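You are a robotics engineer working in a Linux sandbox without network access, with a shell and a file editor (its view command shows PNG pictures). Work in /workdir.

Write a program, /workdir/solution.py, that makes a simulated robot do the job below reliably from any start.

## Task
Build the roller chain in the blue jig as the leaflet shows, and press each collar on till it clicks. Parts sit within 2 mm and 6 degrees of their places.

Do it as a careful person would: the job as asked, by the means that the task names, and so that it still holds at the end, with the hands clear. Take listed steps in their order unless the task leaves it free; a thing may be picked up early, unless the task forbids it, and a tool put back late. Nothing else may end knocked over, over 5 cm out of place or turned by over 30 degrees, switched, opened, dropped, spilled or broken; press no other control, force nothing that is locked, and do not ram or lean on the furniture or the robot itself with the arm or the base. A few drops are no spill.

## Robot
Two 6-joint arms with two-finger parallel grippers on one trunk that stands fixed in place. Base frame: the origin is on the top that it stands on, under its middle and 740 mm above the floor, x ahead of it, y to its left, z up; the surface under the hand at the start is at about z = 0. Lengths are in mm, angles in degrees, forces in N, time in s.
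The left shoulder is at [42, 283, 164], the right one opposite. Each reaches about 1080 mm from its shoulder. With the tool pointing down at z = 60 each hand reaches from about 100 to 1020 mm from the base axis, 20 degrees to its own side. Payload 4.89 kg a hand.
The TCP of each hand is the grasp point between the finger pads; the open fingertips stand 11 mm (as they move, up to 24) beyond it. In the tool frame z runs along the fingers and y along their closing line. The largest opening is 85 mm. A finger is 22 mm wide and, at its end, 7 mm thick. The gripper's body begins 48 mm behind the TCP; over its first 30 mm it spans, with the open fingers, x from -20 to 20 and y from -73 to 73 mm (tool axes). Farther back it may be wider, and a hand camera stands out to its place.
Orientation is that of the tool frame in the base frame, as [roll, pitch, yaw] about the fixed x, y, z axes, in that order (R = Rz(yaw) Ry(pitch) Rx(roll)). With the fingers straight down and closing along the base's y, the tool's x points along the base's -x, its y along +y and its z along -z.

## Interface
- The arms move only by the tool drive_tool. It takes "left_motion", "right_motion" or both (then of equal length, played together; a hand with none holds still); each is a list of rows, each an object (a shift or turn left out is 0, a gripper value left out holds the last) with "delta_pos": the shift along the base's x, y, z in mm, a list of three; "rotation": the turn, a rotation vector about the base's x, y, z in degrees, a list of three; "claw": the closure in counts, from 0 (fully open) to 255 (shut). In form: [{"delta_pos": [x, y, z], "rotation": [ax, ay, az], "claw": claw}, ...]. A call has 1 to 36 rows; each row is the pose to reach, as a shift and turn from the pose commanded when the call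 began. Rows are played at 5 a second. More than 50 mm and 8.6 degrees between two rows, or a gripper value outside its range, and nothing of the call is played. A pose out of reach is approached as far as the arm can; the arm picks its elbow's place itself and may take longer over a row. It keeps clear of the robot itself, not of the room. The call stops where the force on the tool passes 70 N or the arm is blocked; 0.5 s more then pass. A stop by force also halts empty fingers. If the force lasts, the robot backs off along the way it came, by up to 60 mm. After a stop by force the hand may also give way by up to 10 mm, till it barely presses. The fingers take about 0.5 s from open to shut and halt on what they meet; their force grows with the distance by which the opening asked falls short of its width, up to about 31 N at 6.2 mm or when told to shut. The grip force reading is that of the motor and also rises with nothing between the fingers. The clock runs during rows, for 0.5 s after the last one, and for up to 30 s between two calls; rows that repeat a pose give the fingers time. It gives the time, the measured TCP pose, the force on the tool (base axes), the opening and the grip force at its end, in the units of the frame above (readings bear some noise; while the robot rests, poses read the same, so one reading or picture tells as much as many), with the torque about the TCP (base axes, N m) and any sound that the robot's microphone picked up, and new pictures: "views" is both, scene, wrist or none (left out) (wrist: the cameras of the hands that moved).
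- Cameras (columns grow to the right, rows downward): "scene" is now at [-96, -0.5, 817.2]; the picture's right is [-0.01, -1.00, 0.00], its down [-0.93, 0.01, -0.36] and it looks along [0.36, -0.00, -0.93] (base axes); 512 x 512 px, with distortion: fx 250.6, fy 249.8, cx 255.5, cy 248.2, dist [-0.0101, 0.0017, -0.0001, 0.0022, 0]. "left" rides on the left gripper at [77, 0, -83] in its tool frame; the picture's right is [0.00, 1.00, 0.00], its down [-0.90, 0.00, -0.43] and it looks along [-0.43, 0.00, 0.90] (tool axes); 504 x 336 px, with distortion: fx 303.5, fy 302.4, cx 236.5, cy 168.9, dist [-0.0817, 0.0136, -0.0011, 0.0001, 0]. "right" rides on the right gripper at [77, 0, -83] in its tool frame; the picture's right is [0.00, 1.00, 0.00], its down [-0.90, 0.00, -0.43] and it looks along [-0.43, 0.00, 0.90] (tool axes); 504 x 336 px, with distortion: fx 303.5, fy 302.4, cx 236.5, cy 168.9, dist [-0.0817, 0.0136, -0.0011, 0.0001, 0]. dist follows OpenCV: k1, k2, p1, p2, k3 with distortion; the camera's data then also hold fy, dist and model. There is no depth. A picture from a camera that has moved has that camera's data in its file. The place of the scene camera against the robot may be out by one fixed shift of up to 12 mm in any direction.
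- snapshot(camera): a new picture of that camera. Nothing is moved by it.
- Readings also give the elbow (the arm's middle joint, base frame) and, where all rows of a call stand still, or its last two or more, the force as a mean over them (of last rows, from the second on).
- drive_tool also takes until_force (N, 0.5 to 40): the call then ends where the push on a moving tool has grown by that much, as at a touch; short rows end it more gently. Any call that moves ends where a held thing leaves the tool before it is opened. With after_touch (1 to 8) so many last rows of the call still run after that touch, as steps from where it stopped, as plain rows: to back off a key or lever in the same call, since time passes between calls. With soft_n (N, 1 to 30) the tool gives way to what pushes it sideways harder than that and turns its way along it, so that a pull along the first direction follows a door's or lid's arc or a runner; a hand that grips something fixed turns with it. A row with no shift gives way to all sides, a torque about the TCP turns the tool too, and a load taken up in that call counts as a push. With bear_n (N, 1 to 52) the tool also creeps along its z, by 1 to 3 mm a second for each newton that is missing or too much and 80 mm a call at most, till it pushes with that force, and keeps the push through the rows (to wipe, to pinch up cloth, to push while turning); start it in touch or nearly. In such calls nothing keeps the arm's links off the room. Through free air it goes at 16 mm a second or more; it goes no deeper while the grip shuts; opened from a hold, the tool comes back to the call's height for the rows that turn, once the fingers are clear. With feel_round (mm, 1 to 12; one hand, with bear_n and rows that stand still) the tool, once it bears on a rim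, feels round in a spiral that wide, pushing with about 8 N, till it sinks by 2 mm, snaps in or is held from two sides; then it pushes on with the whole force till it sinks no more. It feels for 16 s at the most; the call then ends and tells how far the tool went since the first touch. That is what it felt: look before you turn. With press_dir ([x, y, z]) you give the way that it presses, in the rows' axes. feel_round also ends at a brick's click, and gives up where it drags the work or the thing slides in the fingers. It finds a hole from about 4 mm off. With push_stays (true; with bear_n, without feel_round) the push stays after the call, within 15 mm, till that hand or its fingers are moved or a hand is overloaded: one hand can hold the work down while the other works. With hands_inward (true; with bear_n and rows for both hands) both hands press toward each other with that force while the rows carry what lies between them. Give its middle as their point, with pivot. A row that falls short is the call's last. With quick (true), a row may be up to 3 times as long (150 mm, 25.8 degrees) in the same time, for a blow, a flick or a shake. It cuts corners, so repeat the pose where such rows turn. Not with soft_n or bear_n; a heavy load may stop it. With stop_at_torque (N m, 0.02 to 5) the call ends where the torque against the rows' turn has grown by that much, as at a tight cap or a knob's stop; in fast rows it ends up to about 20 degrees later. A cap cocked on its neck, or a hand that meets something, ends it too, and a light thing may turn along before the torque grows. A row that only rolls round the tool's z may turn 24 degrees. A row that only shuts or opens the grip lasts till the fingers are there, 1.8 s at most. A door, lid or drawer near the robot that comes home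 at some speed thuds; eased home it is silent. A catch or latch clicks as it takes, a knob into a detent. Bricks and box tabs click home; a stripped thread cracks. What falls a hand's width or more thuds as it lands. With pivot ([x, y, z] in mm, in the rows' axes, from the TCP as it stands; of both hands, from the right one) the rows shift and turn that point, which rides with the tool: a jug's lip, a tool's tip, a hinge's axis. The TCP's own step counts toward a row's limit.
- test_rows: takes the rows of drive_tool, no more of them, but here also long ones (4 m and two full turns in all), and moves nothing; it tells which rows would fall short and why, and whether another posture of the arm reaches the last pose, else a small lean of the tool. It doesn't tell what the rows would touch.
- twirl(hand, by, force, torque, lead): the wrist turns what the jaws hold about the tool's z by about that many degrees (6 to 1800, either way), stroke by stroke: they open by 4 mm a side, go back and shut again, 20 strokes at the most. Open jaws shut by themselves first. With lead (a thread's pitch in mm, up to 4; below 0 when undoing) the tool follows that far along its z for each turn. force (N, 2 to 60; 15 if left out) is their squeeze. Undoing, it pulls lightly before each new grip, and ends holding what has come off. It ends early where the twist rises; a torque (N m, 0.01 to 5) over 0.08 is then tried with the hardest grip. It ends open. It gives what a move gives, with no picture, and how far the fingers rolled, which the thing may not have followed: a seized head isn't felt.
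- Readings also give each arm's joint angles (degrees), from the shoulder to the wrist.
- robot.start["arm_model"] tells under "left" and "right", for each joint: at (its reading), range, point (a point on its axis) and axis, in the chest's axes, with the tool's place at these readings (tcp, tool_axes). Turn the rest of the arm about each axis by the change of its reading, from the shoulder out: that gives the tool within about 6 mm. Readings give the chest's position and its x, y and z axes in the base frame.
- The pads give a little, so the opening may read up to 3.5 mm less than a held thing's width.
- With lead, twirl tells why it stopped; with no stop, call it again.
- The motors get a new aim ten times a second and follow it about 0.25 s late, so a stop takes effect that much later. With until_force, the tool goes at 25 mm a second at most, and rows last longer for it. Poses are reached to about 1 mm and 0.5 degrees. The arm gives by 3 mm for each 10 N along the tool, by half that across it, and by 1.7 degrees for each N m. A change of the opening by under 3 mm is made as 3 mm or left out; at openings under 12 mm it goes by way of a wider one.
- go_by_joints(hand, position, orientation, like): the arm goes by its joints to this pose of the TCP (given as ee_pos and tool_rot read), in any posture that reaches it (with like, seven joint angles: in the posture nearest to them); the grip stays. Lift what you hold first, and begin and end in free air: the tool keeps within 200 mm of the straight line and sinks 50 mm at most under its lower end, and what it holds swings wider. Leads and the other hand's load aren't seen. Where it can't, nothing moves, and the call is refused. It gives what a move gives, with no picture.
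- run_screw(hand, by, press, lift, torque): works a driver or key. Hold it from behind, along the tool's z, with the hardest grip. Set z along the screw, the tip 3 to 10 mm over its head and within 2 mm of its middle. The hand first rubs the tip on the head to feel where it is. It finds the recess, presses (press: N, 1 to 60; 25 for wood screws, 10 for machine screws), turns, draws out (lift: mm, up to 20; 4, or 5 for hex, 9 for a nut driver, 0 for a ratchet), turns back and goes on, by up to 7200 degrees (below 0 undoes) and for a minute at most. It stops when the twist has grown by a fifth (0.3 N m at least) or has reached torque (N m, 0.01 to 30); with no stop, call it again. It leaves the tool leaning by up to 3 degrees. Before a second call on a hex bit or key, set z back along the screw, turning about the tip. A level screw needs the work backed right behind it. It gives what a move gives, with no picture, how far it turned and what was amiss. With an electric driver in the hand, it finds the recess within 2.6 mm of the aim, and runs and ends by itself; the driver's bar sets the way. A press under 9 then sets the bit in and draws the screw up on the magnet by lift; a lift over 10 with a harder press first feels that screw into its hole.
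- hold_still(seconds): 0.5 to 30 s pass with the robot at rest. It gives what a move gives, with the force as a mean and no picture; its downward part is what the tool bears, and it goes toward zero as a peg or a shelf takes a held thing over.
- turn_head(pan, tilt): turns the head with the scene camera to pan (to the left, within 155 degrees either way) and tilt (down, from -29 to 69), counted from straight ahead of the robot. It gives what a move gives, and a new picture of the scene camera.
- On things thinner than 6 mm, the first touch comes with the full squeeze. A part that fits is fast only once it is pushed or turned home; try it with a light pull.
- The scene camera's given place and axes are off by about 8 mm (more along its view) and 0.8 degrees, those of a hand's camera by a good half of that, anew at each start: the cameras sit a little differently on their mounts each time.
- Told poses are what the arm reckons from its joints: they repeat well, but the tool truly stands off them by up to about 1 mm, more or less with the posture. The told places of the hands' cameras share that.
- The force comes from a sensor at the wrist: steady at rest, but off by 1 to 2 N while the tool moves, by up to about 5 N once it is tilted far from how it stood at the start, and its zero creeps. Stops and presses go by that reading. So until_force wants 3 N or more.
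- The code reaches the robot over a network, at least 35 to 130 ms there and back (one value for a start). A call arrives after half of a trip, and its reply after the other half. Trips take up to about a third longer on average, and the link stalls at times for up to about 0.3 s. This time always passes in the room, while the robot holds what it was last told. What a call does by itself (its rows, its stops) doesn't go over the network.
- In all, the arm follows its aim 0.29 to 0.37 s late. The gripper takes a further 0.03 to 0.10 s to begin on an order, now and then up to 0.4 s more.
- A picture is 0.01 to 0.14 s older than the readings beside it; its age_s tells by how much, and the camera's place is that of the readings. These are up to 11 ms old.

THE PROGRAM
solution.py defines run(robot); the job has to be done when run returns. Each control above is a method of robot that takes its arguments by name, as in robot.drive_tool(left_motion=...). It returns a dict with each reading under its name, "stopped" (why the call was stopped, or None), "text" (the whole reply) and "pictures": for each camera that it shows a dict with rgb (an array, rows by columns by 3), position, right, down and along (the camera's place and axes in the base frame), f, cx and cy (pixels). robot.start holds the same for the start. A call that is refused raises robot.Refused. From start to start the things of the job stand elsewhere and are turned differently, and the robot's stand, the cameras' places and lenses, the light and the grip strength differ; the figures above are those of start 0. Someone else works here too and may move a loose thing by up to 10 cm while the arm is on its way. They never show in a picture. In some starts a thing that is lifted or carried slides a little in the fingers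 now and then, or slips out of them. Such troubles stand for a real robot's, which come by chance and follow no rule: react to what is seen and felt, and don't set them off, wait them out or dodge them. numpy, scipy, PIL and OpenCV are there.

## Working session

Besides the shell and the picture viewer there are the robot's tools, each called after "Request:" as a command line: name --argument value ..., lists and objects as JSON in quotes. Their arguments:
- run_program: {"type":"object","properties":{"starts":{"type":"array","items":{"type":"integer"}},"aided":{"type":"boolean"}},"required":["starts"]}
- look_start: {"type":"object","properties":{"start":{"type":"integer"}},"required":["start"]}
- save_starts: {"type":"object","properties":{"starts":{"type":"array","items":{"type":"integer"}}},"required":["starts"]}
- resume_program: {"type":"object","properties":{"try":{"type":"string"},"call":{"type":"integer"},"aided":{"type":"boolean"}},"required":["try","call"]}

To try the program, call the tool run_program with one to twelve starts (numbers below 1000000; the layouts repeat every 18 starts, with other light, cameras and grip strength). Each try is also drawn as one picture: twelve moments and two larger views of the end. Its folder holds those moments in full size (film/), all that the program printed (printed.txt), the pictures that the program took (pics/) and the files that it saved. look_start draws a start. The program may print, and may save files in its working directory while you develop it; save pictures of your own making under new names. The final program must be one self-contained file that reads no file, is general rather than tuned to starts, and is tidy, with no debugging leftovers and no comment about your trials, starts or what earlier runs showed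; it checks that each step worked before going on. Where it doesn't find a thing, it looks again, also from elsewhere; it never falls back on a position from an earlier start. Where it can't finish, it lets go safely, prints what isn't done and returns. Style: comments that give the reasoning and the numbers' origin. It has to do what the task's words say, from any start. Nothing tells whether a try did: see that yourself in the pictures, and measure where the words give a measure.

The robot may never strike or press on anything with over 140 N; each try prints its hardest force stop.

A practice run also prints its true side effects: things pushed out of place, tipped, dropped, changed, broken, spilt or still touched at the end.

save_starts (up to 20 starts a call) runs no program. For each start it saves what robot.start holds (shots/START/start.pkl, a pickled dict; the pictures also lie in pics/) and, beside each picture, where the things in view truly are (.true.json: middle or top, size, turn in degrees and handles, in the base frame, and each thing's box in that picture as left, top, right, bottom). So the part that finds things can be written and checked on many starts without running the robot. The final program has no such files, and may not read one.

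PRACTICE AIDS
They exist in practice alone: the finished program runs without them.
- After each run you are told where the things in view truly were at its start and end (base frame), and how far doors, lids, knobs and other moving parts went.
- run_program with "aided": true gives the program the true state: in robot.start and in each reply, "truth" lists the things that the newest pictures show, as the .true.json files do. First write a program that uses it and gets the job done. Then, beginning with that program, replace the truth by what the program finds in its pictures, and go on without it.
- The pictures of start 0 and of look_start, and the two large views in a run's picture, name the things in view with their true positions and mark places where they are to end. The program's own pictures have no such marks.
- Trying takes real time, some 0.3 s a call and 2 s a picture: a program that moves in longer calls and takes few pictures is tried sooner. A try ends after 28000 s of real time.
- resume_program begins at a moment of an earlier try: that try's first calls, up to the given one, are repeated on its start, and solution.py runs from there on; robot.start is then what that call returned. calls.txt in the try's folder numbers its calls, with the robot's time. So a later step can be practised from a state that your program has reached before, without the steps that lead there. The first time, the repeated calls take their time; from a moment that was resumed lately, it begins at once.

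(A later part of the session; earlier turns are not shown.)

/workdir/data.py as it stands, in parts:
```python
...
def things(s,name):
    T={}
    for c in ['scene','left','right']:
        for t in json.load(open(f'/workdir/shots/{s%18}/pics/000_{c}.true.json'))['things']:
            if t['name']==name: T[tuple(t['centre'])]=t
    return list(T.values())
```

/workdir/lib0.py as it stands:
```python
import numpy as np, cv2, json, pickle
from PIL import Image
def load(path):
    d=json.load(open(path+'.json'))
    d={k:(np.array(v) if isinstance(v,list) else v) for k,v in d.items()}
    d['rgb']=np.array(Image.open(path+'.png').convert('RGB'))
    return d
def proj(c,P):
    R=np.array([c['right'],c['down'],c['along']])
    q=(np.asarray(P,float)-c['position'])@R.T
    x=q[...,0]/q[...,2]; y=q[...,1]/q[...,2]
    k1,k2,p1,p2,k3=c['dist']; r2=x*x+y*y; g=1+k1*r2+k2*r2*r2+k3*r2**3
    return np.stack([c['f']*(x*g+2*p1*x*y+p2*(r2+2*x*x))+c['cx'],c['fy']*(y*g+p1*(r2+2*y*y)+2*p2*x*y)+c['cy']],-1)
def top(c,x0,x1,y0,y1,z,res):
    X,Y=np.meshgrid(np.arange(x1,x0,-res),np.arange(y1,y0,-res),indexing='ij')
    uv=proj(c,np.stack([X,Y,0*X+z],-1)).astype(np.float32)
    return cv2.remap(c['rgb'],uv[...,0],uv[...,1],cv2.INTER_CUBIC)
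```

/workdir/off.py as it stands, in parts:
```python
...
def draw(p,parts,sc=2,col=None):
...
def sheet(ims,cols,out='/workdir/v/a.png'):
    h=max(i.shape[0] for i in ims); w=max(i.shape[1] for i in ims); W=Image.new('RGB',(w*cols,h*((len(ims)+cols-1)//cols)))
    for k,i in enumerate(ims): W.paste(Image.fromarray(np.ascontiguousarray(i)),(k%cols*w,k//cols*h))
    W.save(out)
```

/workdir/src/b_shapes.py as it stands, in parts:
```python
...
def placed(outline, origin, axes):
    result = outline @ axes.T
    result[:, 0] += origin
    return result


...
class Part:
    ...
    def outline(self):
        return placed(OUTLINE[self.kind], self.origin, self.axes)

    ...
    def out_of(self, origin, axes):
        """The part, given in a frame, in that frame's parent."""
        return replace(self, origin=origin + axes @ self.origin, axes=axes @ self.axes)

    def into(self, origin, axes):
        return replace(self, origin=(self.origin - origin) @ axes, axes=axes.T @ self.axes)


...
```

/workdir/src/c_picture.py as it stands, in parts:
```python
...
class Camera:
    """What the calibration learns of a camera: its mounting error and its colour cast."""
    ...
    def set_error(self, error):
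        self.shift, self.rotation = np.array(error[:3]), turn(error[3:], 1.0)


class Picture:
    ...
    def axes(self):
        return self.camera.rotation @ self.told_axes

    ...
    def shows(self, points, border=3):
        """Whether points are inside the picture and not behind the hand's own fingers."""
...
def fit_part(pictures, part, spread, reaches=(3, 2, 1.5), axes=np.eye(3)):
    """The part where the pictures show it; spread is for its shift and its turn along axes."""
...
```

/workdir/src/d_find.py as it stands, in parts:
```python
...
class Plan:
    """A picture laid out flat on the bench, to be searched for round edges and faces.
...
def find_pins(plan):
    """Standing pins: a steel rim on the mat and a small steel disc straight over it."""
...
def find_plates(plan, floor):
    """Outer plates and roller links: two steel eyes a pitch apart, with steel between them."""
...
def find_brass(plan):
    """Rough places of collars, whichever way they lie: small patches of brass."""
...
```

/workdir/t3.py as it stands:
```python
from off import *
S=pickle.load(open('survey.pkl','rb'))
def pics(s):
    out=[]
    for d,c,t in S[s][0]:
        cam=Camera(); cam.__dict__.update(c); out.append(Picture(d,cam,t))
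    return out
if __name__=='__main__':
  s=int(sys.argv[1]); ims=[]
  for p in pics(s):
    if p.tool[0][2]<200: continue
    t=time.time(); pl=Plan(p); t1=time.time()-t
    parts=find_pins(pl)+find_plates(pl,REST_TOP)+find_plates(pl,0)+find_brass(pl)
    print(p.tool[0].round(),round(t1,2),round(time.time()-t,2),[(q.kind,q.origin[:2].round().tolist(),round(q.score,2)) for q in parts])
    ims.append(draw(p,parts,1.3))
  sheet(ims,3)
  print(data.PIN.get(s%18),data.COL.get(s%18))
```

View /workdir/v/a.png

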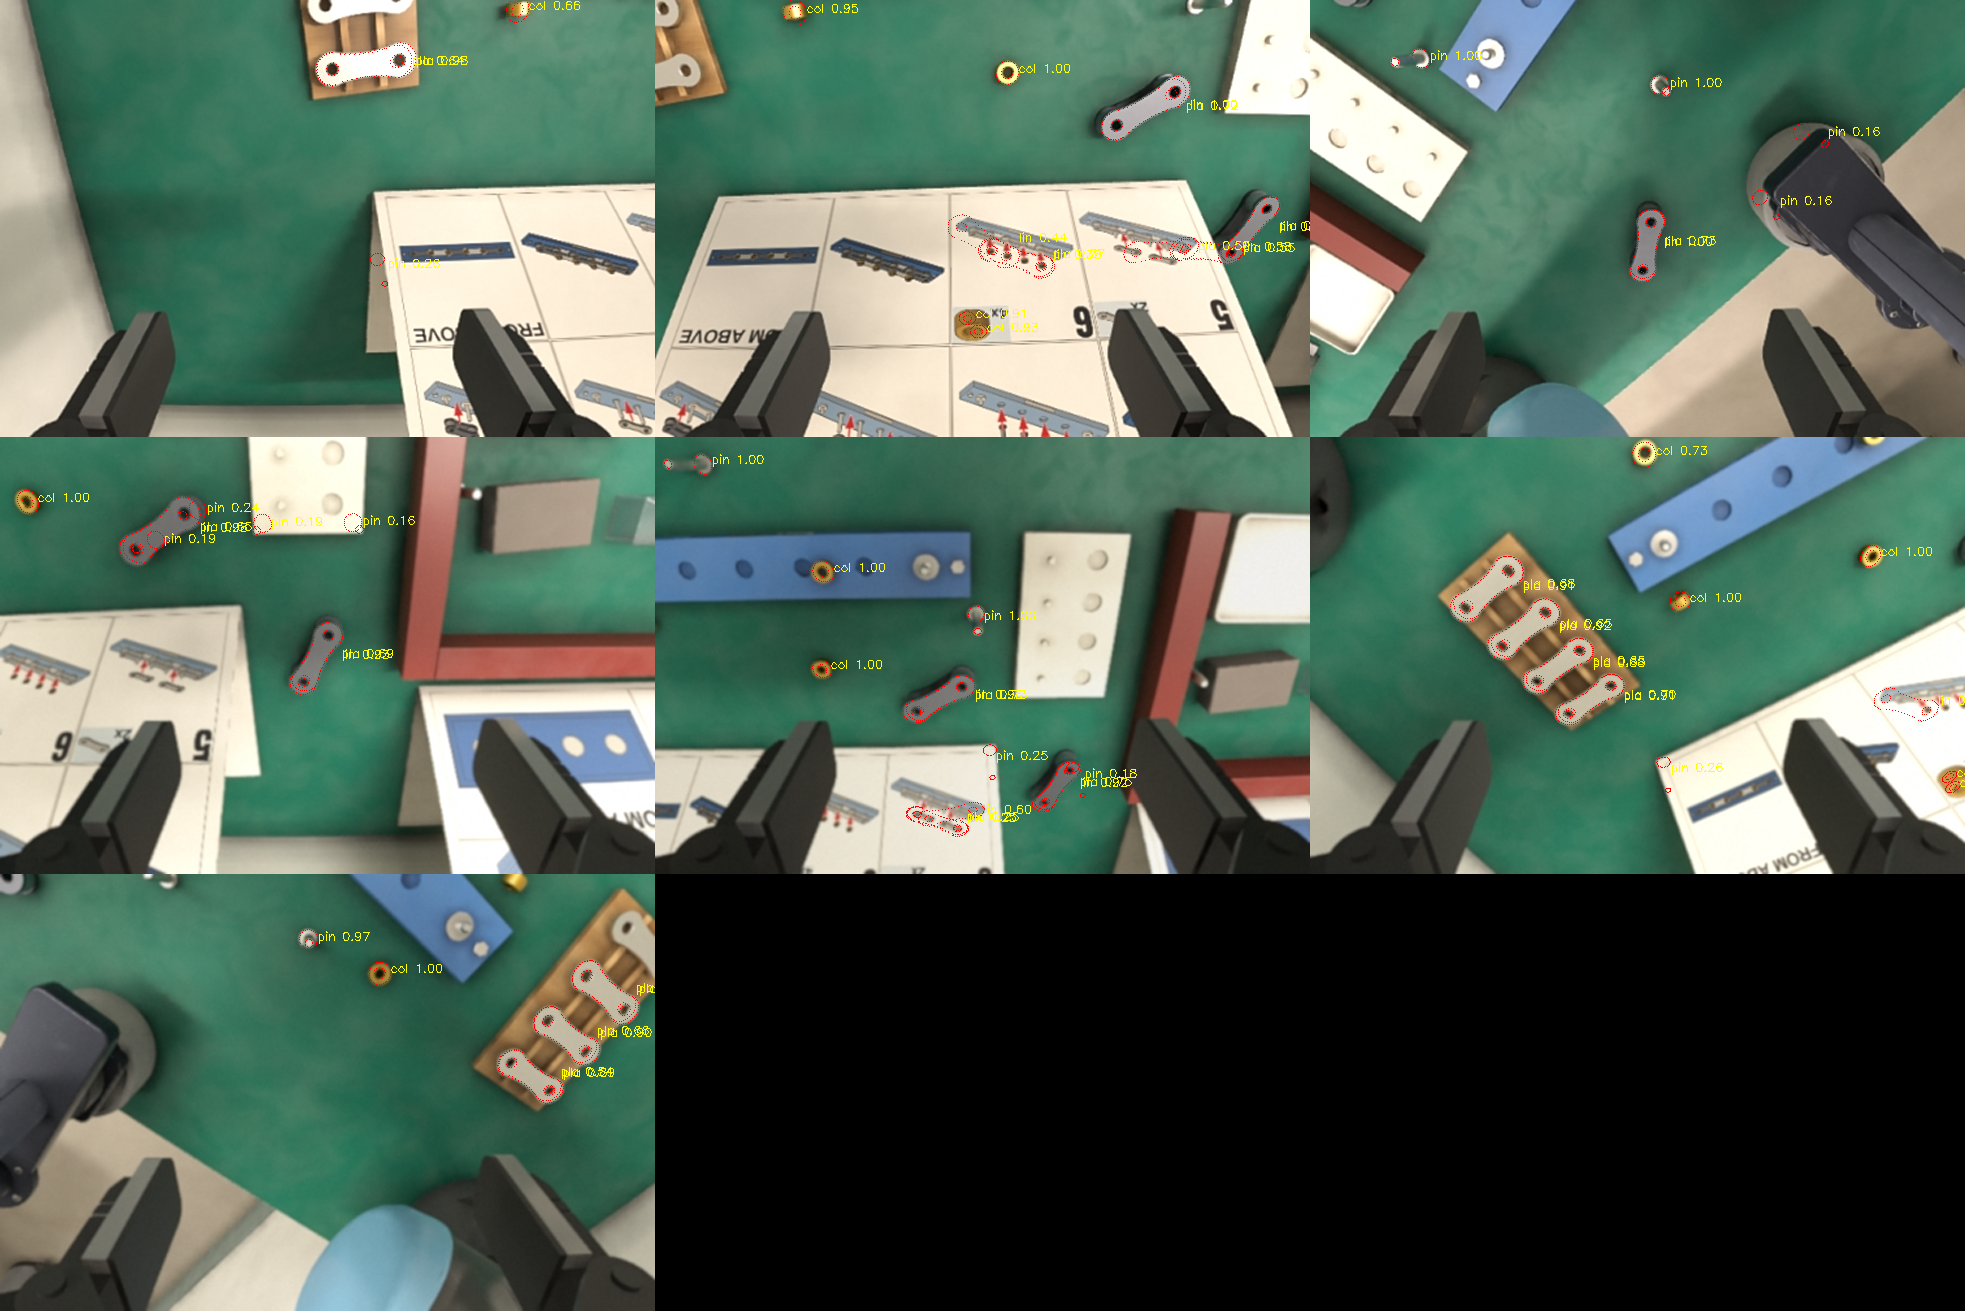

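```bash
cd /workdir; cat > t4.py <<'E'
from t3 import *
import warnings; warnings.simplefilter('ignore')
for s in S:
  A=[]
  for k,p in enumerate(pics(s)):
    if p.tool[0][2]<180: continue
    pl=Plan(p)
    for q in find_pins(pl)+find_plates(pl,REST_TOP)+find_brass(pl):
        if q.score<0.35: continue
        for a in A:
            if a[0].kind==q.kind and gap(a[0].origin,q.origin)<14: a.append(q); break
        else: A.append([q])
  print(s,s%18,S[s][1][0][:2].round())
  for kind in HEIGHT:
    print('  ',kind,' '.join(f"({a[0].origin[0]:.0f},{a[0].origin[1]:.0f})"+'/'.join(f'{min(9,int(q.score*10))}' for q in a).replace('/','') for a in A if a[0].kind==kind))
E
python3 t4.py
```

```text
19 1 [265. -40.]
   pin (309,126)9999 (152,23)9 (185,-86)99
   plate (355,-289)99 (268,-300)98 (225,-306)98 (312,-295)89
   link (386,91)9999 (496,210)999 (520,-4)3 (503,-34)4 (515,175)5 (69,134)9 (533,100)6 (515,-27)4
   collar (357,-17)999999 (201,-144)9979 (315,-173)96999 (269,5)999 (612,-38)9 (594,-49)9 (652,4)9 (672,6)9
20 2 [265. -40.]
   pin (334,11)9999 (414,-38)85978 (390,25)9999 (449,-26)4
   plate (295,-316)99 (252,-309)99 (208,-301)99 (165,-294)98
   link (330,-170)999 (510,69)4 (509,103)4 (525,17)5 (368,188)4 (457,-293)999 (735,118)5 (121,-21)99 (508,88)4
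   collar (342,130)999999 (199,-27)999 (200,93)9999 (493,212)999 (588,-10)9 (573,-22)9 (634,26)9
21 3 [ 265. -140.]
   pin (388,-197)999999 (326,-172)999 (489,53)999 (156,-29)99 (456,-97)3
   plate (346,-380)99 (214,-380)99 (258,-380)99 (302,-380)99
   link (383,-93)99999 (362,-4)9999 (540,-27)55 (654,-309)6 (656,-327)6 (582,-77)44 (498,-105)45 (529,-190)4 (520,-59)5 (176,-251)9
   collar (415,170)999 (202,-172)899 (617,-67)9 (599,-93)9 (621,-217)9 (603,-206)9 (91,-29)99 (175,-106)99
23 5 [ 264. -140.]
   pin (459,-183)3 (196,100)499 (472,60)999 (201,-115)999
   plate (361,-422)99 (317,-414)9 (230,-399)99 (274,-406)99
   link (349,10)99999 (372,-147)99999 (516,-186)44 (724,-357)5 (717,-166)5 (596,-71)44 (756,-97)3 (68,-83)99 (528,-47)6 (512,-80)55 (507,-110)45 (313,104)3 (510,-172)5
   collar (331,-196)9999999 (264,-219)99999 (270,-130)99999 (589,-90)9 (608,-68)9 (607,-212)9 (588,-201)9 (344,175)99 (644,-161)9
24 6 [265. -90.]
   pin (330,-109)99999 (366,-74)999599 (355,-143)99999 (151,187)9
   plate (229,-350)99 (317,-357)9 (273,-354)99 (185,-347)99
   link (368,-6)99999 (316,-241)9999 (382,-242)9999 (499,67)4 (524,-94)54 (544,-98)4
   collar (456,204)9999 (271,-30)999 (643,-104)9 (623,-99)9 (204,226)99 (148,-37)99
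25 7 [264. -40.]
   pin (478,46)4 (373,-82)9999 (305,259)89 (194,268)99 (181,139)9
   plate (391,-284)99 (433,-271)99 (349,-297)99 (475,-258)999
   link (362,87)99999 (351,170)3 (633,-19)6 (632,-34)6 (622,-143)5 (525,145)3 (98,50)99 (518,159)44 (514,122)4 (162,-31)9
   collar (363,193)999999 (420,246)9999 (321,-83)999999 (189,-133)9599 (635,90)9 (615,79)9 (614,-31)9
26 8 [265. -41.]
   pin (387,108)9999 (356,-65)4 (167,185)99 (405,268)9 (487,59)4
   plate (363,-301)999 (324,-321)99 (245,-361)99 (285,-341)99
   link (365,-40)99999 (499,232)999 (188,-0)99 (275,196)3 (540,59)4
   collar (389,59)9999 (193,75)9899 (663,-25)9 (642,-37)9 (281,241)99 (99,97)96 (637,-138)9
27 9 [265. -40.]
   pin (391,5)999999 (310,-118)9999 (211,167)999 (479,-83)4 (180,241)99
   plate (348,-285)999 (392,-285)988 (303,-285)89 (259,-285)98
   link (369,187)4 (366,-158)99999 (518,-50)4 (595,41)44 (748,-41)4 (503,4)4 (189,-285)99 (514,13)5 (539,-34)5
   collar (251,120)999 (273,-86)9999 (617,20)9 (637,38)9 (639,-99)9 (617,-89)9 (142,-21)99 (144,-119)9
29 11 [ 265. -240.]
   pin (315,-143)999999 (491,16)999 (91,-44)99 (151,-18)99 (258,287)3 (466,-281)3 (173,-355)4
   plate (369,-517)9 (328,-533)9 (244,-560)9
   link (365,-222)99999 (627,-405)6 (507,-259)3 (599,-151)4 (637,-529)5 (45,-135)99 (531,-142)5 (170,-356)99 (512,-166)4
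   collar (242,-266)99999 (264,-153)99999 (236,-352)9999 (594,-164)9 (617,-290)9 (600,-284)9 (178,-210)999
31 13 [215. -40.]
   pin (397,201)99999 (248,277)99 (125,85)9 (44,232)9
   plate (335,-267)9999 (293,-279)999 (251,-288)99 (208,-299)99
   link (340,-57)99999 (484,-110)44 (313,178)4 (572,-243)6 (574,-259)6 (685,-298)5 (572,-228)6 (572,-213)6 (685,-274)6 (684,-107)5 (697,-85)3 (559,-3)3 (458,-23)44 (482,-86)7 (496,20)5 (472,-18)56 (139,-29)9 (110,-119)9
   collar (330,229)999999 (317,8)999999 (362,91)99799 (243,124)9999 (564,3)9 (545,-22)9 (573,-147)9 (554,-135)9
32 14 [265. -40.]
   pin (202,65)999 (414,251)5599 (91,192)9 (481,21)3 (465,123)4 (180,-54)9
   plate (232,-311)99 (276,-319)99 (189,-304)99 (146,-296)9
   link (364,-74)999999 (364,-194)999 (516,-307)99 (674,-175)5 (513,209)5 (522,142)4
   collar (343,36)999999 (389,-23)9999959 (260,-127)99999 (643,65)9 (623,50)9 (123,-36)99 (620,-53)9
35 17 [264. -40.]
   pin (392,-39)999659 (422,180)99999 (344,-125)4 (343,-105)3 (176,151)99 (162,-64)59
   plate (341,-252)99889 (299,-267)889 (258,-282)89 (216,-297)89
   link (358,-129)999999 (407,-407)99 (506,-21)34 (98,173)9 (518,63)4
   collar (303,-6)9999 (611,-35)9 (594,-45)9 (299,243)99 (155,-6)99 (243,221)79 (674,12)9 (645,-2)9
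```

```bash
cd /workdir; head -60 runs/004_start0/printed.txt | cut -c1-200; tail -32 runs/005_start0/printed.txt | cut -c1-220; python3 -c "
import pickle
L=pickle.load(open('runs/005_start0/col0_in.pkl','rb')); print(L.keys()); print(L['text'][:1500])
S=pickle.load(open('shots/0/start.pkl','rb')); print(S['arm_model']['right'])"
```

```text
pin0
  right None [356.6 -18.8  48.3] -> [0.2 0.3 0. ] [-0.1, -0.2, 0.3] 27.2 0.1  []
  right None [356.6 -18.8  48.3] -> [0.2 0.3 0. ] [-0.2, -0.3, 0.5] 8.0 31.2  []
  right pin0_held [356.6 -18.8 110. ] -> [-0.5  0.  -0.3] [0.2, -0.1, -0.2] 8.0 30.8  []
  right pin0_over [ 264.9 -114.7   68.3] -> [0.4 0.1 0.1] [0.0, 0.1, -0.1] 8.0 31.3  []
  right pin0_in [ 264.9 -114.7   56.3] -> [0.1 0.1 3.8] [0.0, 0.2, 0.2] 8.0 30.8 stopped in row 5 (right hand): the force on the tool changed by as muc []
  right None [ 265.  -114.6   60.1] -> [0.  0.  1.1] [0.1, 0.4, 0.1] 26.4 0.0  []
pin1
  right None [ 337.9 -141.2   48.3] -> [0.1 0.1 0.3] [0.4, 0.4, 0.4] 26.4 0.0  []
  right None [ 337.9 -141.2   48.3] -> [0.  0.2 0.3] [0.4, 0.1, 0.2] 8.0 30.8  []
  right pin1_held [ 337.9 -141.2  110. ] -> [0.3 0.2 0.5] [-0.1, 0.4, -0.4] 8.0 31.3  []
  right pin1_over [264.8 -64.7  68.3] -> [ 0.2 -0.2  0.9] [0.5, 0.0, 0.1] 8.0 30.6  []
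  right pin1_in [264.8 -64.7  56.3] -> [ 0.3 -0.1  2.2] [0.1, -0.1, 0.6] 8.0 30.6 stopped in row 5 (right hand): the force on the tool changed by as muc []
  right None [265.1 -64.8  58.5] -> [0. 0. 0.] [0.0, 0.0, 0.3] 26.8 0.1  []
pin2
  found [428.7 164.9] 0.12
  right None [428.7 164.9  48.3] -> [ 0.3 -0.   0. ] [0.3, -0.3, 0.7] 26.8 0.0  []
  right None [428.7 164.9  48.3] -> [ 0.3 -0.   0.2] [0.0, -0.5, 0.8] 8.0 30.8  []
  right pin2_held [428.7 164.9 110. ] -> [-0.2 -0.4  0.1] [0.2, -0.1, -0.3] 8.0 30.8  []
  right pin2_over [264.6 -14.7  68.3] -> [-0.1 -0.4 -0.2] [0.3, -0.3, 0.3] 8.0 30.7  []
  right pin2_in [264.6 -14.7  56.3] -> [ 0.3 -0.1  1.9] [-0.1, -0.3, 0.5] 8.0 30.5 stopped in row 5 (right hand): the force on the tool changed by as muc []
  right None [264.9 -14.8  58.2] -> [0. 0. 0.] [0.3, -0.5, 0.1] 26.8 0.0  []
pin3
  found [ 55.8 125.3] 0.15
  right None [ 55.8 125.3  48.3] -> [-0.2 -0.1 -0.3] [0.2, 0.0, 0.3] 26.8 0.1  []
  right None [ 55.8 125.3  48.3] -> [-0.2 -0.1 -0.3] [0.3, -0.2, 0.3] 8.0 30.6  []
  right pin3_held [ 55.8 125.3 110. ] -> [-0.5 -0.4 -0.1] [0.3, 0.0, -0.3] 8.0 30.4  []
  right pin3_over [264.5  35.3  68.3] -> [-0.2  0.1 -0.1] [0.2, -0.3, 0.3] 8.0 30.9  []
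  right pin3_in [264.5  35.3  56.3] -> [ 0.6 -0.1  4.2] [0.7, -0.4, -0.2] 8.0 30.6 stopped in row 5 (right hand): the force on the tool changed by as muc []
  right None [265.1  35.2  60.5] -> [ 0.   0.  -0.1] [0.6, 0.1, 0.3] 26.8 0.1  []
pla0
  left None [ 402.  -267.    40.9] -> [-2.  17.4 47.2] [-0.4, 0.9, 0.1] 30.4 0.0  []
  left None [ 402.  -267.    40.9] -> [-2.  17.4 47.2] [-0.3, 0.7, 0.0] 0.0 24.8  []
  left pla0_held [ 402. -267.  110.] -> [-1.7 17.7 47.3] [-0.2, 0.8, -0.1] 0.0 25.0  []
  left pla0_over [265.2 -89.9  86.3] -> [-2.  17.7 47.1] [-0.6, -0.3, -0.6] 0.0 24.4  []
  left pla0_in [265.2 -89.9  36.3] -> [-1.9 17.3 47.1] [-0.6, -0.1, -0.7] 0.0 25.7  []
  left None [265.2 -89.9  36.3] -> [-1.9 17.3 47.1] [-0.5, -0.1, -0.7] 30.0 0.0  []
pla1
  left None [ 358.9 -277.2   40.9] -> [-1.3 17.1 65.1] [0.1, 0.6, -1.5] 30.0 0.0 stopped in row 3 (left hand): the force on the tool changed by as much []
  left None [ 358.9 -277.2   40.9] -> [-2.2 13.5 48.1] [-3.2, 2.5, 0.8] 0.0 25.1  []
  left pla1_held [ 358.9 -277.2  110. ] -> [-3.8 18.1 38.1] [-5.6, 14.6, -20.2] 0.0 25.4  []
  left pla1_over [265.1  10.1  86.3] -> [-2.2 14.1 48.2] [-0.3, -0.2, -0.7] 0.0 25.4  []
  left pla1_in [265.1  10.1  36.3] -> [-1.3 13.6 47.9] [-0.3, -0.6, -0.8] 0.0 24.6  []
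  left None [265.1  10.1  36.3] -> [-1.4 13.6 47.9] [-0.2, -0.6, -0.6] 30.0 0.1  []
lin0
  left None [ 161.6 -184.7   26.3] -> [ 4.  24.6 95.4] [-0.5, -0.4, -0.5] 34.8 0.1  []
  left None [ 161.6 -184.7   26.3] -> [ 4.  24.6 95.4] [-0.4, -0.2, -0.7] 0.0 24.7  []
  left lin0_held [ 161.6 -184.7  110. ] -> [ 3.5 24.8 94.9] [-0.1, -0.5, -0.6] 0.0 24.8  []
  left lin0_over [ 265.3 -139.9   86.3] -> [ 3.8 24.8 95.5] [-0.1, -0.3, -0.7] 0.0 24.8  []
  left lin0_in [ 265.3 -139.9   42.3] -> [ 3.7 24.1 95. ] [-0.6, -0.9, -0.3] 0.0 24.9  []
  left None [ 265.3 -139.9   42.3] -> [ 3.7 24.1 95. ] [-0.5, -0.8, -0.3] 34.8 0.1  []
lin1
  left None [181.7  -2.9  26.3] -> [ 3.9 24.3 95.4] [-1.2, -0.2, -0.3] 34.8 0.1  []
  left None [181.7  -2.9  26.3] -> [ 3.9 24.3 95.4] [-1.2, -0.1, -0.2] 0.0 25.1  []
  left lin1_held [181.7  -2.9 110. ] -> [ 3.8 24.8 94.9] [0.1, -0.8, -0.5] 0.0 24.6  []
  left lin1_over [265.2 -39.9  86.3] -> [ 4.  24.8 95.5] [0.2, -0.9, -0.6] 0.0 25.1  []
  left lin1_in [265.2 -39.9  42.3] -> [ 4.  24.4 95.1] [0.4, -0.1, 0.4] 0.0 25.0  []
  left None [265.2 -39.9  42.3] -> [ 4.  24.4 95.1] [0.3, -0.1, 0.3] 34.8 0.0  []
lin2
  left None [  51.  -227.    26.3] -> [ 55.2  69.3 145.8] [-0.4, 0.3, -0.4] 34.8 0.1  []
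  left None [266.2 -65.9  66.2] -> [-0.1  0.5  0.7] [-0.9, -0.6, 2.7] 16.3 30.6  []
  left None [266.2 -65.9  66.2] -> [ 0.   0.3 -0.4] [0.3, 0.0, 0.2] 25.6 0.0  []
col2
  found [237.  144.2] 0.15
  left None [237.  144.2  25.8] -> [-0.1 -0.1  0. ] [0.0, 0.0, 0.1] 25.6 0.0  []
  left None [237.  144.2  25.8] -> [-0.1 -0.1  0. ] [0.2, 0.5, 0.3] 16.7 30.8  []
  left col2_held [237.  144.2 110. ] -> [-0.1  0.2 -0.3] [-0.2, -0.6, -0.4] 16.7 31.3  []
  left col2_over [265.1 -14.9  86.3] -> [ 0.2  0.6 -0.3] [-0.3, 0.1, -0.4] 16.7 30.2  []
  left col2_in [265.1 -14.9  66.3] -> [ 0.2 -0.4  3. ] [-0.5, -0.3, 1.5] 16.7 30.9 stopped in row 8 (left hand): the force on the tool changed by as much []
  left None [265.3 -15.3  66.8] -> [ 0.2 -0.2  2.4] [-0.7, 0.3, 5.7] 16.7 30.8  []
  left None [265.3 -15.3  64.3] -> [ 0.5 -0.4  4.7] [-2.4, 0.2, 13.4] 16.7 31.1  []
  left None [265.3 -15.3  61.8] -> [ 0.9 -0.7  6.8] [-2.0, 1.5, 17.4] 16.3 30.0  []
  left None [265.3 -15.3  59.3] -> [ 1.2 -0.5  7.4] [-1.4, 1.4, 20.3] 16.3 30.4  []
  left None [265.3 -15.3  56.8] -> [ 1.2 -0.7  9.3] [-2.7, 2.9, 26.2] 16.3 31.1  []
  left None [265.3 -15.3  54.3] -> [ 1.3 -0.7 11.7] [-3.6, 3.9, 31.4] 16.3 30.9  []
  left None [266.6 -16.   66. ] -> [0.2 0.  0.9] [-1.4, 0.9, 3.6] 16.3 30.8  []
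  left None [266.6 -16.   66. ] -> [-0.1  0.  -0.2] [-0.7, -0.2, 0.6] 25.6 0.2  []
col3
  found [177.1 165.4] 0.29
  left None [177.1 165.4  25.8] -> [0.2 0.3 0. ] [-0.1, -0.1, -0.4] 25.6 0.1  []
  left None [177.1 165.4  25.8] -> [ 0.2  0.3 -0.1] [-0.2, -0.2, 0.1] 16.3 30.4  []
  left col3_held [177.1 165.4 110. ] -> [-0.1  0.1 -0.1] [0.3, 0.3, -0.8] 16.3 30.4  []
  left col3_over [265.1  35.1  86.3] -> [ 0.2 -0.3  0.1] [-0.8, -0.2, 0.5] 16.3 30.8  []
  left col3_in [265.1  35.1  66.3] -> [ 0.5 -0.6  2.7] [-0.8, -0.3, 1.1] 16.3 30.5 stopped in row 8 (left hand): the force on the tool changed by as much []
  left None [265.6  34.5  66.5] -> [ 0.2 -0.2  2.4] [-1.2, 0.1, 5.2] 16.3 30.6  []
  left None [265.6  34.5  64. ] -> [ 0.7 -0.5  4.7] [-2.4, 1.5, 13.7] 16.3 31.3  []
  left None [265.6  34.5  61.5] -> [ 0.7 -0.7  6.7] [-1.5, 0.4, 17.8] 16.3 30.6  []
  left None [265.6  34.5  59. ] -> [ 0.5 -0.7  6.9] [-2.2, 0.4, 18.4] 16.3 30.2  []
  left None [265.6  34.5  56.5] -> [ 0.6 -0.8  6.9] [-2.5, 0.5, 18.8] 16.3 30.5  []
  left None [265.6  34.5  54. ] -> [ 0.4 -1.1  7.7] [-4.5, 1.9, 21.6] 16.3 30.5  ['heard: snap']
  left None [266.   33.4  61.7] -> [-0.2 -0.1  0.3] [-1.9, 0.1, 1.4] 16.3 30.9  []
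  left None [266.   33.4  61.7] -> [-0.2 -0.1  0.3] [-0.6, 0.3, 0.0] 25.3 0.1  []
dict_keys(['stopped', 'text', 'time', 'left_ee_pos', 'left_tool_rot', 'left_wrist_force', 'left_wrist_torque', 'left_width', 'left_grip_force', 'left_joint angles', 'left_elbow', 'right_ee_pos', 'right_tool_rot', 'right_wrist_force', 'right_wrist_torque', 'right_width', 'right_grip_force', 'right_joint angles', 'right_elbow', "left joints allow a turn about the tool's z of", 'chest position', 'chest axes', 'head pan, tilt', 'stopped in row 8 (left hand)', 'pictures'])
time: 242.2
left_ee_pos: [265.6, -115.4, 69.2]
left_tool_rot: [179.9, -0.2, 179.7]
left_wrist_force: [-0.1, 0.3, 0.9]
left_wrist_torque: [-0.05, 0.01, 0.02]
left_width: 16.7
left_grip_force: 30.6
left_joint angles: [55.4, 21.4, 0.0, 107.9, 129.1, 89.9, 55.1]
left_elbow: [142.0, 288.9, 559.9]
right_ee_pos: [294.5, -91.7, 620.0]
right_tool_rot: [-179.9, 0.3, -179.9]
right_wrist_force: [0.1, -0.1, -0.5]
right_wrist_torque: [0.02, 0.01, 0.0]
right_width: 26.8
right_grip_force: 0.1
right_joint angles: [35.2, -0.2, 0.0, 46.1, 46.1, 90.2, 35.1]
right_elbow: [55.0, -415.0, 589.1]
left joints allow a turn about the tool's z of: [230.0, -120.0]
chest position: [0.0, -0.2, 164.0]
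chest axes: [[1.0, 0.0, 0.0], [0.0, 1.0, 0.0], [0.0, 0.0, 1.0]]
head pan, tilt: [-0.5, 68.8]
stopped in row 8 (left hand): the force on the tool changed by as much as was asked; the commanded pose now lies on the row's line, as far along as the tool got
{'at': [8.27, -1.48, 0.0, 90.73, 89.27, 90.01, 8.27], 'range': [[-170.0, 170.0], [-95.0, 112.0], [0.0, 0.0], [2.0, 164.0], [-66.0, 273.0], [-170.0, 170.0], [-175.0, 175.0]], 'point': [[60.0, -420.0, 0.0], [40.2, -283.4, 0.0], [40.2, -283.4, 0.0], [48.2, -414.6, 424.9], [436.1, -358.3, 430.0], [417.8, -232.6, 430.0], [516.8, -218.2, 330.1]], 'axis': [[0.0, 0.0, 1.0], [-0.1438, 0.9896, 0.0], [0.0, 0.0, 0.0], [-0.1438, 0.9896, 0.0], [0.1438, -0.9896, 0.0], [-0.9896, -0.1438, -0.0003], [0.0003, -0.0001, -1.0]], 'slides': [False, False, False, False, False, False, False], 'tcp': [516.8, -218.2, 188.0], 'tool_axes': [[-1.0, 0.0, -0.0003], [0.0, 1.0, -0.0001], [0.0003, -0.0001, -1.0]]}
```

```bash
cd /workdir; python3 -c "
from t3 import *
ims=[]
for s,k in ((19,6),(19,14),(29,14),(31,6)):
    p=pics(s)[k]
    O=[arc(0,z,r,60) for z,r in ((0,60),(100,40),(200,40))]+[placed(arc(0,z,r,60),np.array([60,y,0]),np.eye(3)) for y in (420,-420) for z,r in ((0,76),(100,62))]
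    ims.append(draw(p,O,1))
sheet(ims,2)
"; python3 -c "
from PIL import Image
im=Image.open('/workdir/runs/006_start19/film.png'); print(im.size); im.thumbnail((1100,1100)); im.save('/workdir/v/b.png')"
```

```text
(1280, 1000)
```

View /workdir/v/a.png

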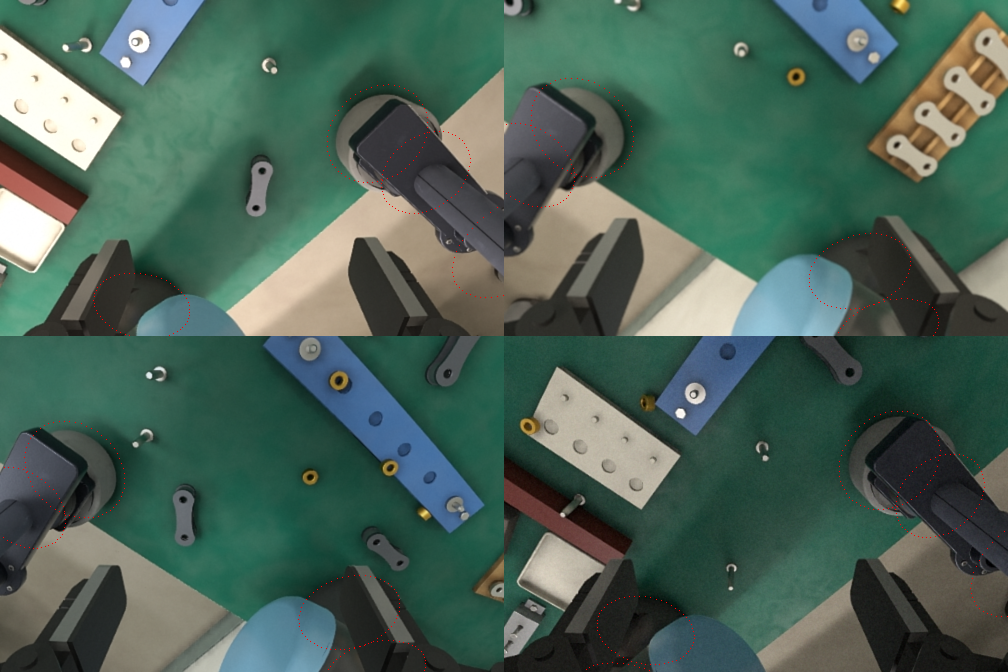

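View /workdir/v/b.png

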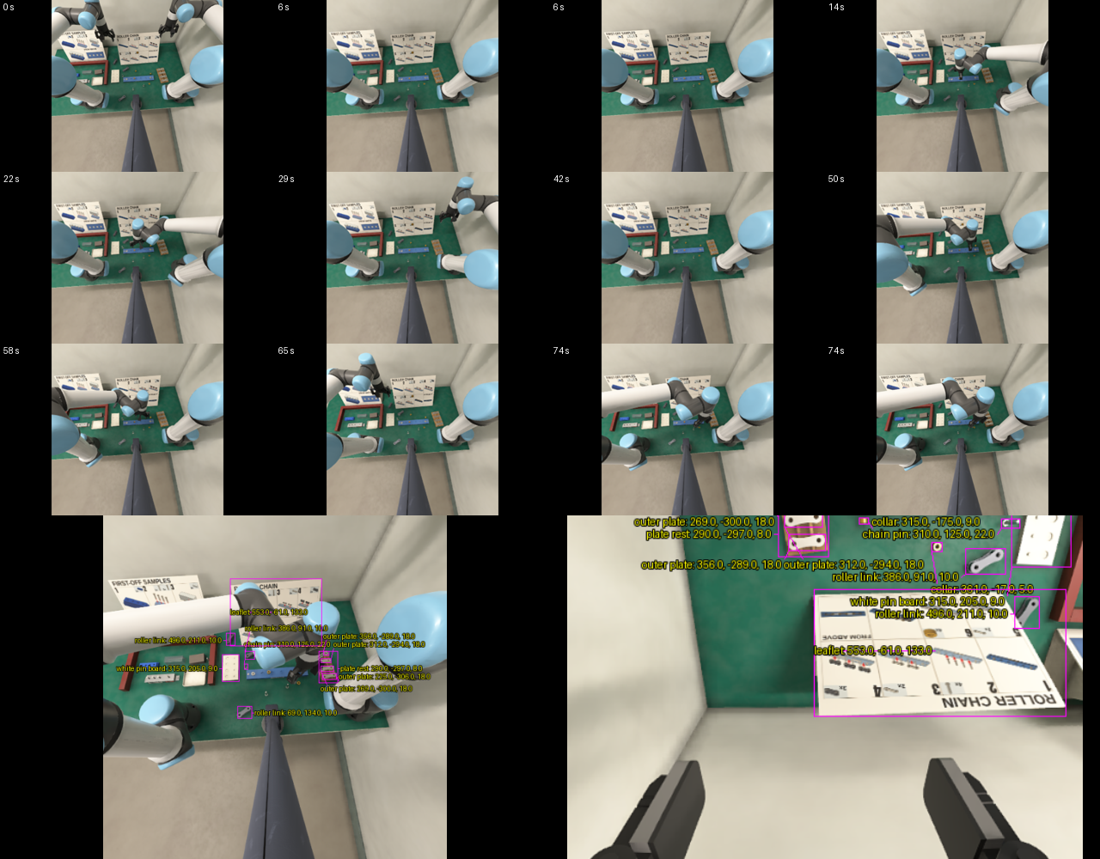

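```bash
cd /workdir; python3 -c "
from t3 import *
P=pics(19)
ims=[cv2.resize(P[k].data['rgb'][a:a+110,b:b+150],None,fx=3,fy=3,interpolation=cv2.INTER_CUBIC) for k,a,b in ((11,0,290),(12,130,350))]
sheet(ims,2)
for s in range(18):
    print(s,[(t['name'],t['centre'][:2]) for n in ('chain pin','roller link','collar','outer plate') for t in data.things(s,n) if t['centre'][1]>data.things(s,'white pin board')[0]['centre'][1]+60] if data.things(s,'white pin board') else None)
print(set(t['name'] for s in range(18) for c in ['scene','left','right'] for t in json.load(open(f'/workdir/shots/{s%18}/pics/000_{c}.true.json'))['things']))
"; cat runs/006_start19/printed.txt | head -20
```

```text
0 []
1 []
2 None
3 [('collar', [422.0, 175.0])]
4 []
5 []
6 None
7 None
8 None
9 []
10 []
11 []
12 []
13 []
14 []
15 [('chain pin', [309.0, 220.0])]
16 []
17 []
{'chain pin', 'white pin board', 'plate rest', 'outer plate', 'leaflet', 'dish', 'sanding pad', 'case lid', 'collar', 'roller link'}
jig 265.82465277777777 -51.489583333333336
```

View /workdir/v/a.png

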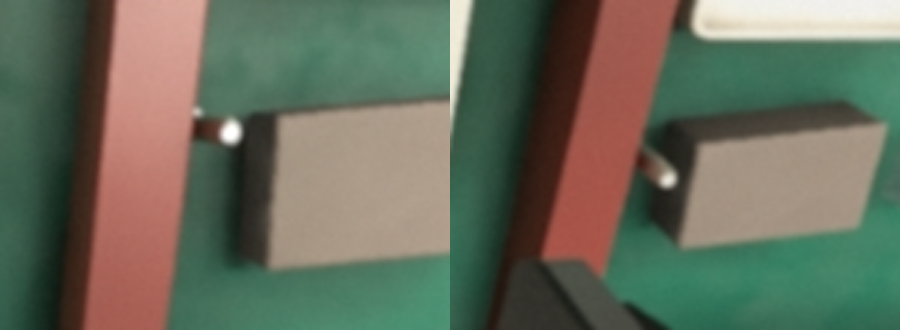

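```bash
cd /workdir; cat > t5.py <<'E'
from off import *
E={'right':[-0.91,5.07,5.3,-0.06,-0.49,0.03],'left':[2.98,5.05,0.09,0.39,0.13,0.35]}
def load(run,name):
    L=pickle.load(open(f'runs/{run}_start0/{name}.pkl','rb')); h=list(L['pictures'])[0]
    cam=Camera(); cam.set_error(E[h])
    tool=(np.array(L[h+'_ee_pos']),Rotation.from_euler('xyz',L[h+'_tool_rot'],degrees=True).as_matrix())
    return Picture(L['pictures'][h],cam,tool,L[h+'_width'])
if __name__=='__main__':
  ims=[]
  for run,name,kind,below in [('004',f'pin{k}','pin',48.3) for k in range(4)]+[('005',f'{n}{k}','plate',24.9) for n in('pla','plb') for k in range(2)]+[('005',f'lin{k}','link',26.3) for k in range(3)]+[('005',f'col{k}','collar',25.8) for k in range(4)]:
    for st in('held','over'):
        p=load(run,name+'_'+st)
        q=Part(kind,np.array([0,0,below]),np.diag([-1.,1,-1])).out_of(*p.tool)
        t=time.time()
        f=fit_part([p],q,(3,1,3,0,8,1),(6,4,3,2,1.5),p.tool[1]); g=f.into(*p.tool)
        print(name,st,(g.origin-[0,0,below]).round(1),'pitch',round(math.degrees(math.atan2(g.axes[0,2],-g.axes[2,2])),1),'score',round(f.score,2),'n',p.shows(f.outline[:,0]).sum(),round(time.time()-t,2))
        if st=='over' and name[-1] in '01': ims.append(draw(p,[f],2)[140:,270:680])
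  sheet([cv2.resize(i,None,fx=.7,fy=.7,interpolation=cv2.INTER_AREA) for i in ims],5)
E
python3 t5.py
```

```text
pin0 held [ 0.2 -0.1 -1.5] pitch 0.1 score 1.0 n 36 0.01
pin0 over [ 0.6  0.3 -1.5] pitch 0.3 score 0.9 n 37 0.01
pin1 held [ 1.2  0.3 -0.8] pitch 0.1 score 1.0 n 38 0.01
pin1 over [ 0.6  0.3 -0.4] pitch -0.1 score 1.0 n 38 0.01
pin2 held [ 0.8  0.2 -0.8] pitch 0.0 score 0.97 n 38 0.01
pin2 over [ 0.8  0.2 -1.1] pitch -0.0 score 1.0 n 36 0.01
pin3 held [ 0.6  0.1 -0.7] pitch -0.4 score 1.0 n 36 0.01
pin3 over [ 1.4  0.2 -1.5] pitch -0.1 score 1.0 n 38 0.01
pla0 held [ 0.6 -0.  -0.5] pitch 1.2 score 0.9 n 75 0.01
pla0 over [-0.9 -0.1  0.2] pitch 0.6 score 0.86 n 74 0.01
pla1 held [ 0.6 -0.1 -0.7] pitch 1.4 score 0.84 n 74 0.01
pla1 over [-0.7  0.1  0.4] pitch 0.9 score 0.87 n 75 0.01
plb0 held [ 0.9  0.2 -1.1] pitch 1.0 score 0.89 n 75 0.01
plb0 over [ 0.1 -0.2  0. ] pitch 0.6 score 0.85 n 74 0.01
plb1 held [ 1.1 -0.1 -0.8] pitch 0.9 score 0.86 n 74 0.01
plb1 over [-0.2 -0.3  0.7] pitch 0.6 score 0.84 n 75 0.01
lin0 held [ 0.8 -0.1 -0.7] pitch 0.5 score 0.79 n 73 0.01
lin0 over [ 0.9 -0.  -0.5] pitch 0.7 score 0.8 n 73 0.01
lin1 held [ 0.7  0.1 -0.7] pitch 0.9 score 0.7 n 73 0.01
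lin1 over [ 0.6 -0.2 -0.7] pitch 1.1 score 0.72 n 73 0.01
lin2 held [ 2.6  0.2 -1.8] pitch -5.2 score 0.15 n 40 0.01
lin2 over [1.1 1.  0.9] pitch -0.5 score 0.17 n 41 0.01
col0 held [-3.8 -0.   4.6] pitch 4.2 score 0.84 n 40 0.01
col0 over [-5.3 -0.3  5.3] pitch 6.2 score 0.88 n 42 0.01
col1 held [-1.9 -0.7  1.3] pitch 2.3 score 0.87 n 40 0.01
col1 over [-3.7 -0.5  3.6] pitch 3.8 score 0.85 n 40 0.01
col2 held [-1.5 -0.8  1.7] pitch 2.0 score 0.83 n 40 0.01
col2 over [-1.3  0.3  1. ] pitch 1.7 score 0.89 n 40 0.01
col3 held [-2.6  0.1  3.2] pitch 2.8 score 0.76 n 38 0.01
col3 over [-2.7 -0.2  3.3] pitch 2.7 score 0.75 n 38 0.01
```

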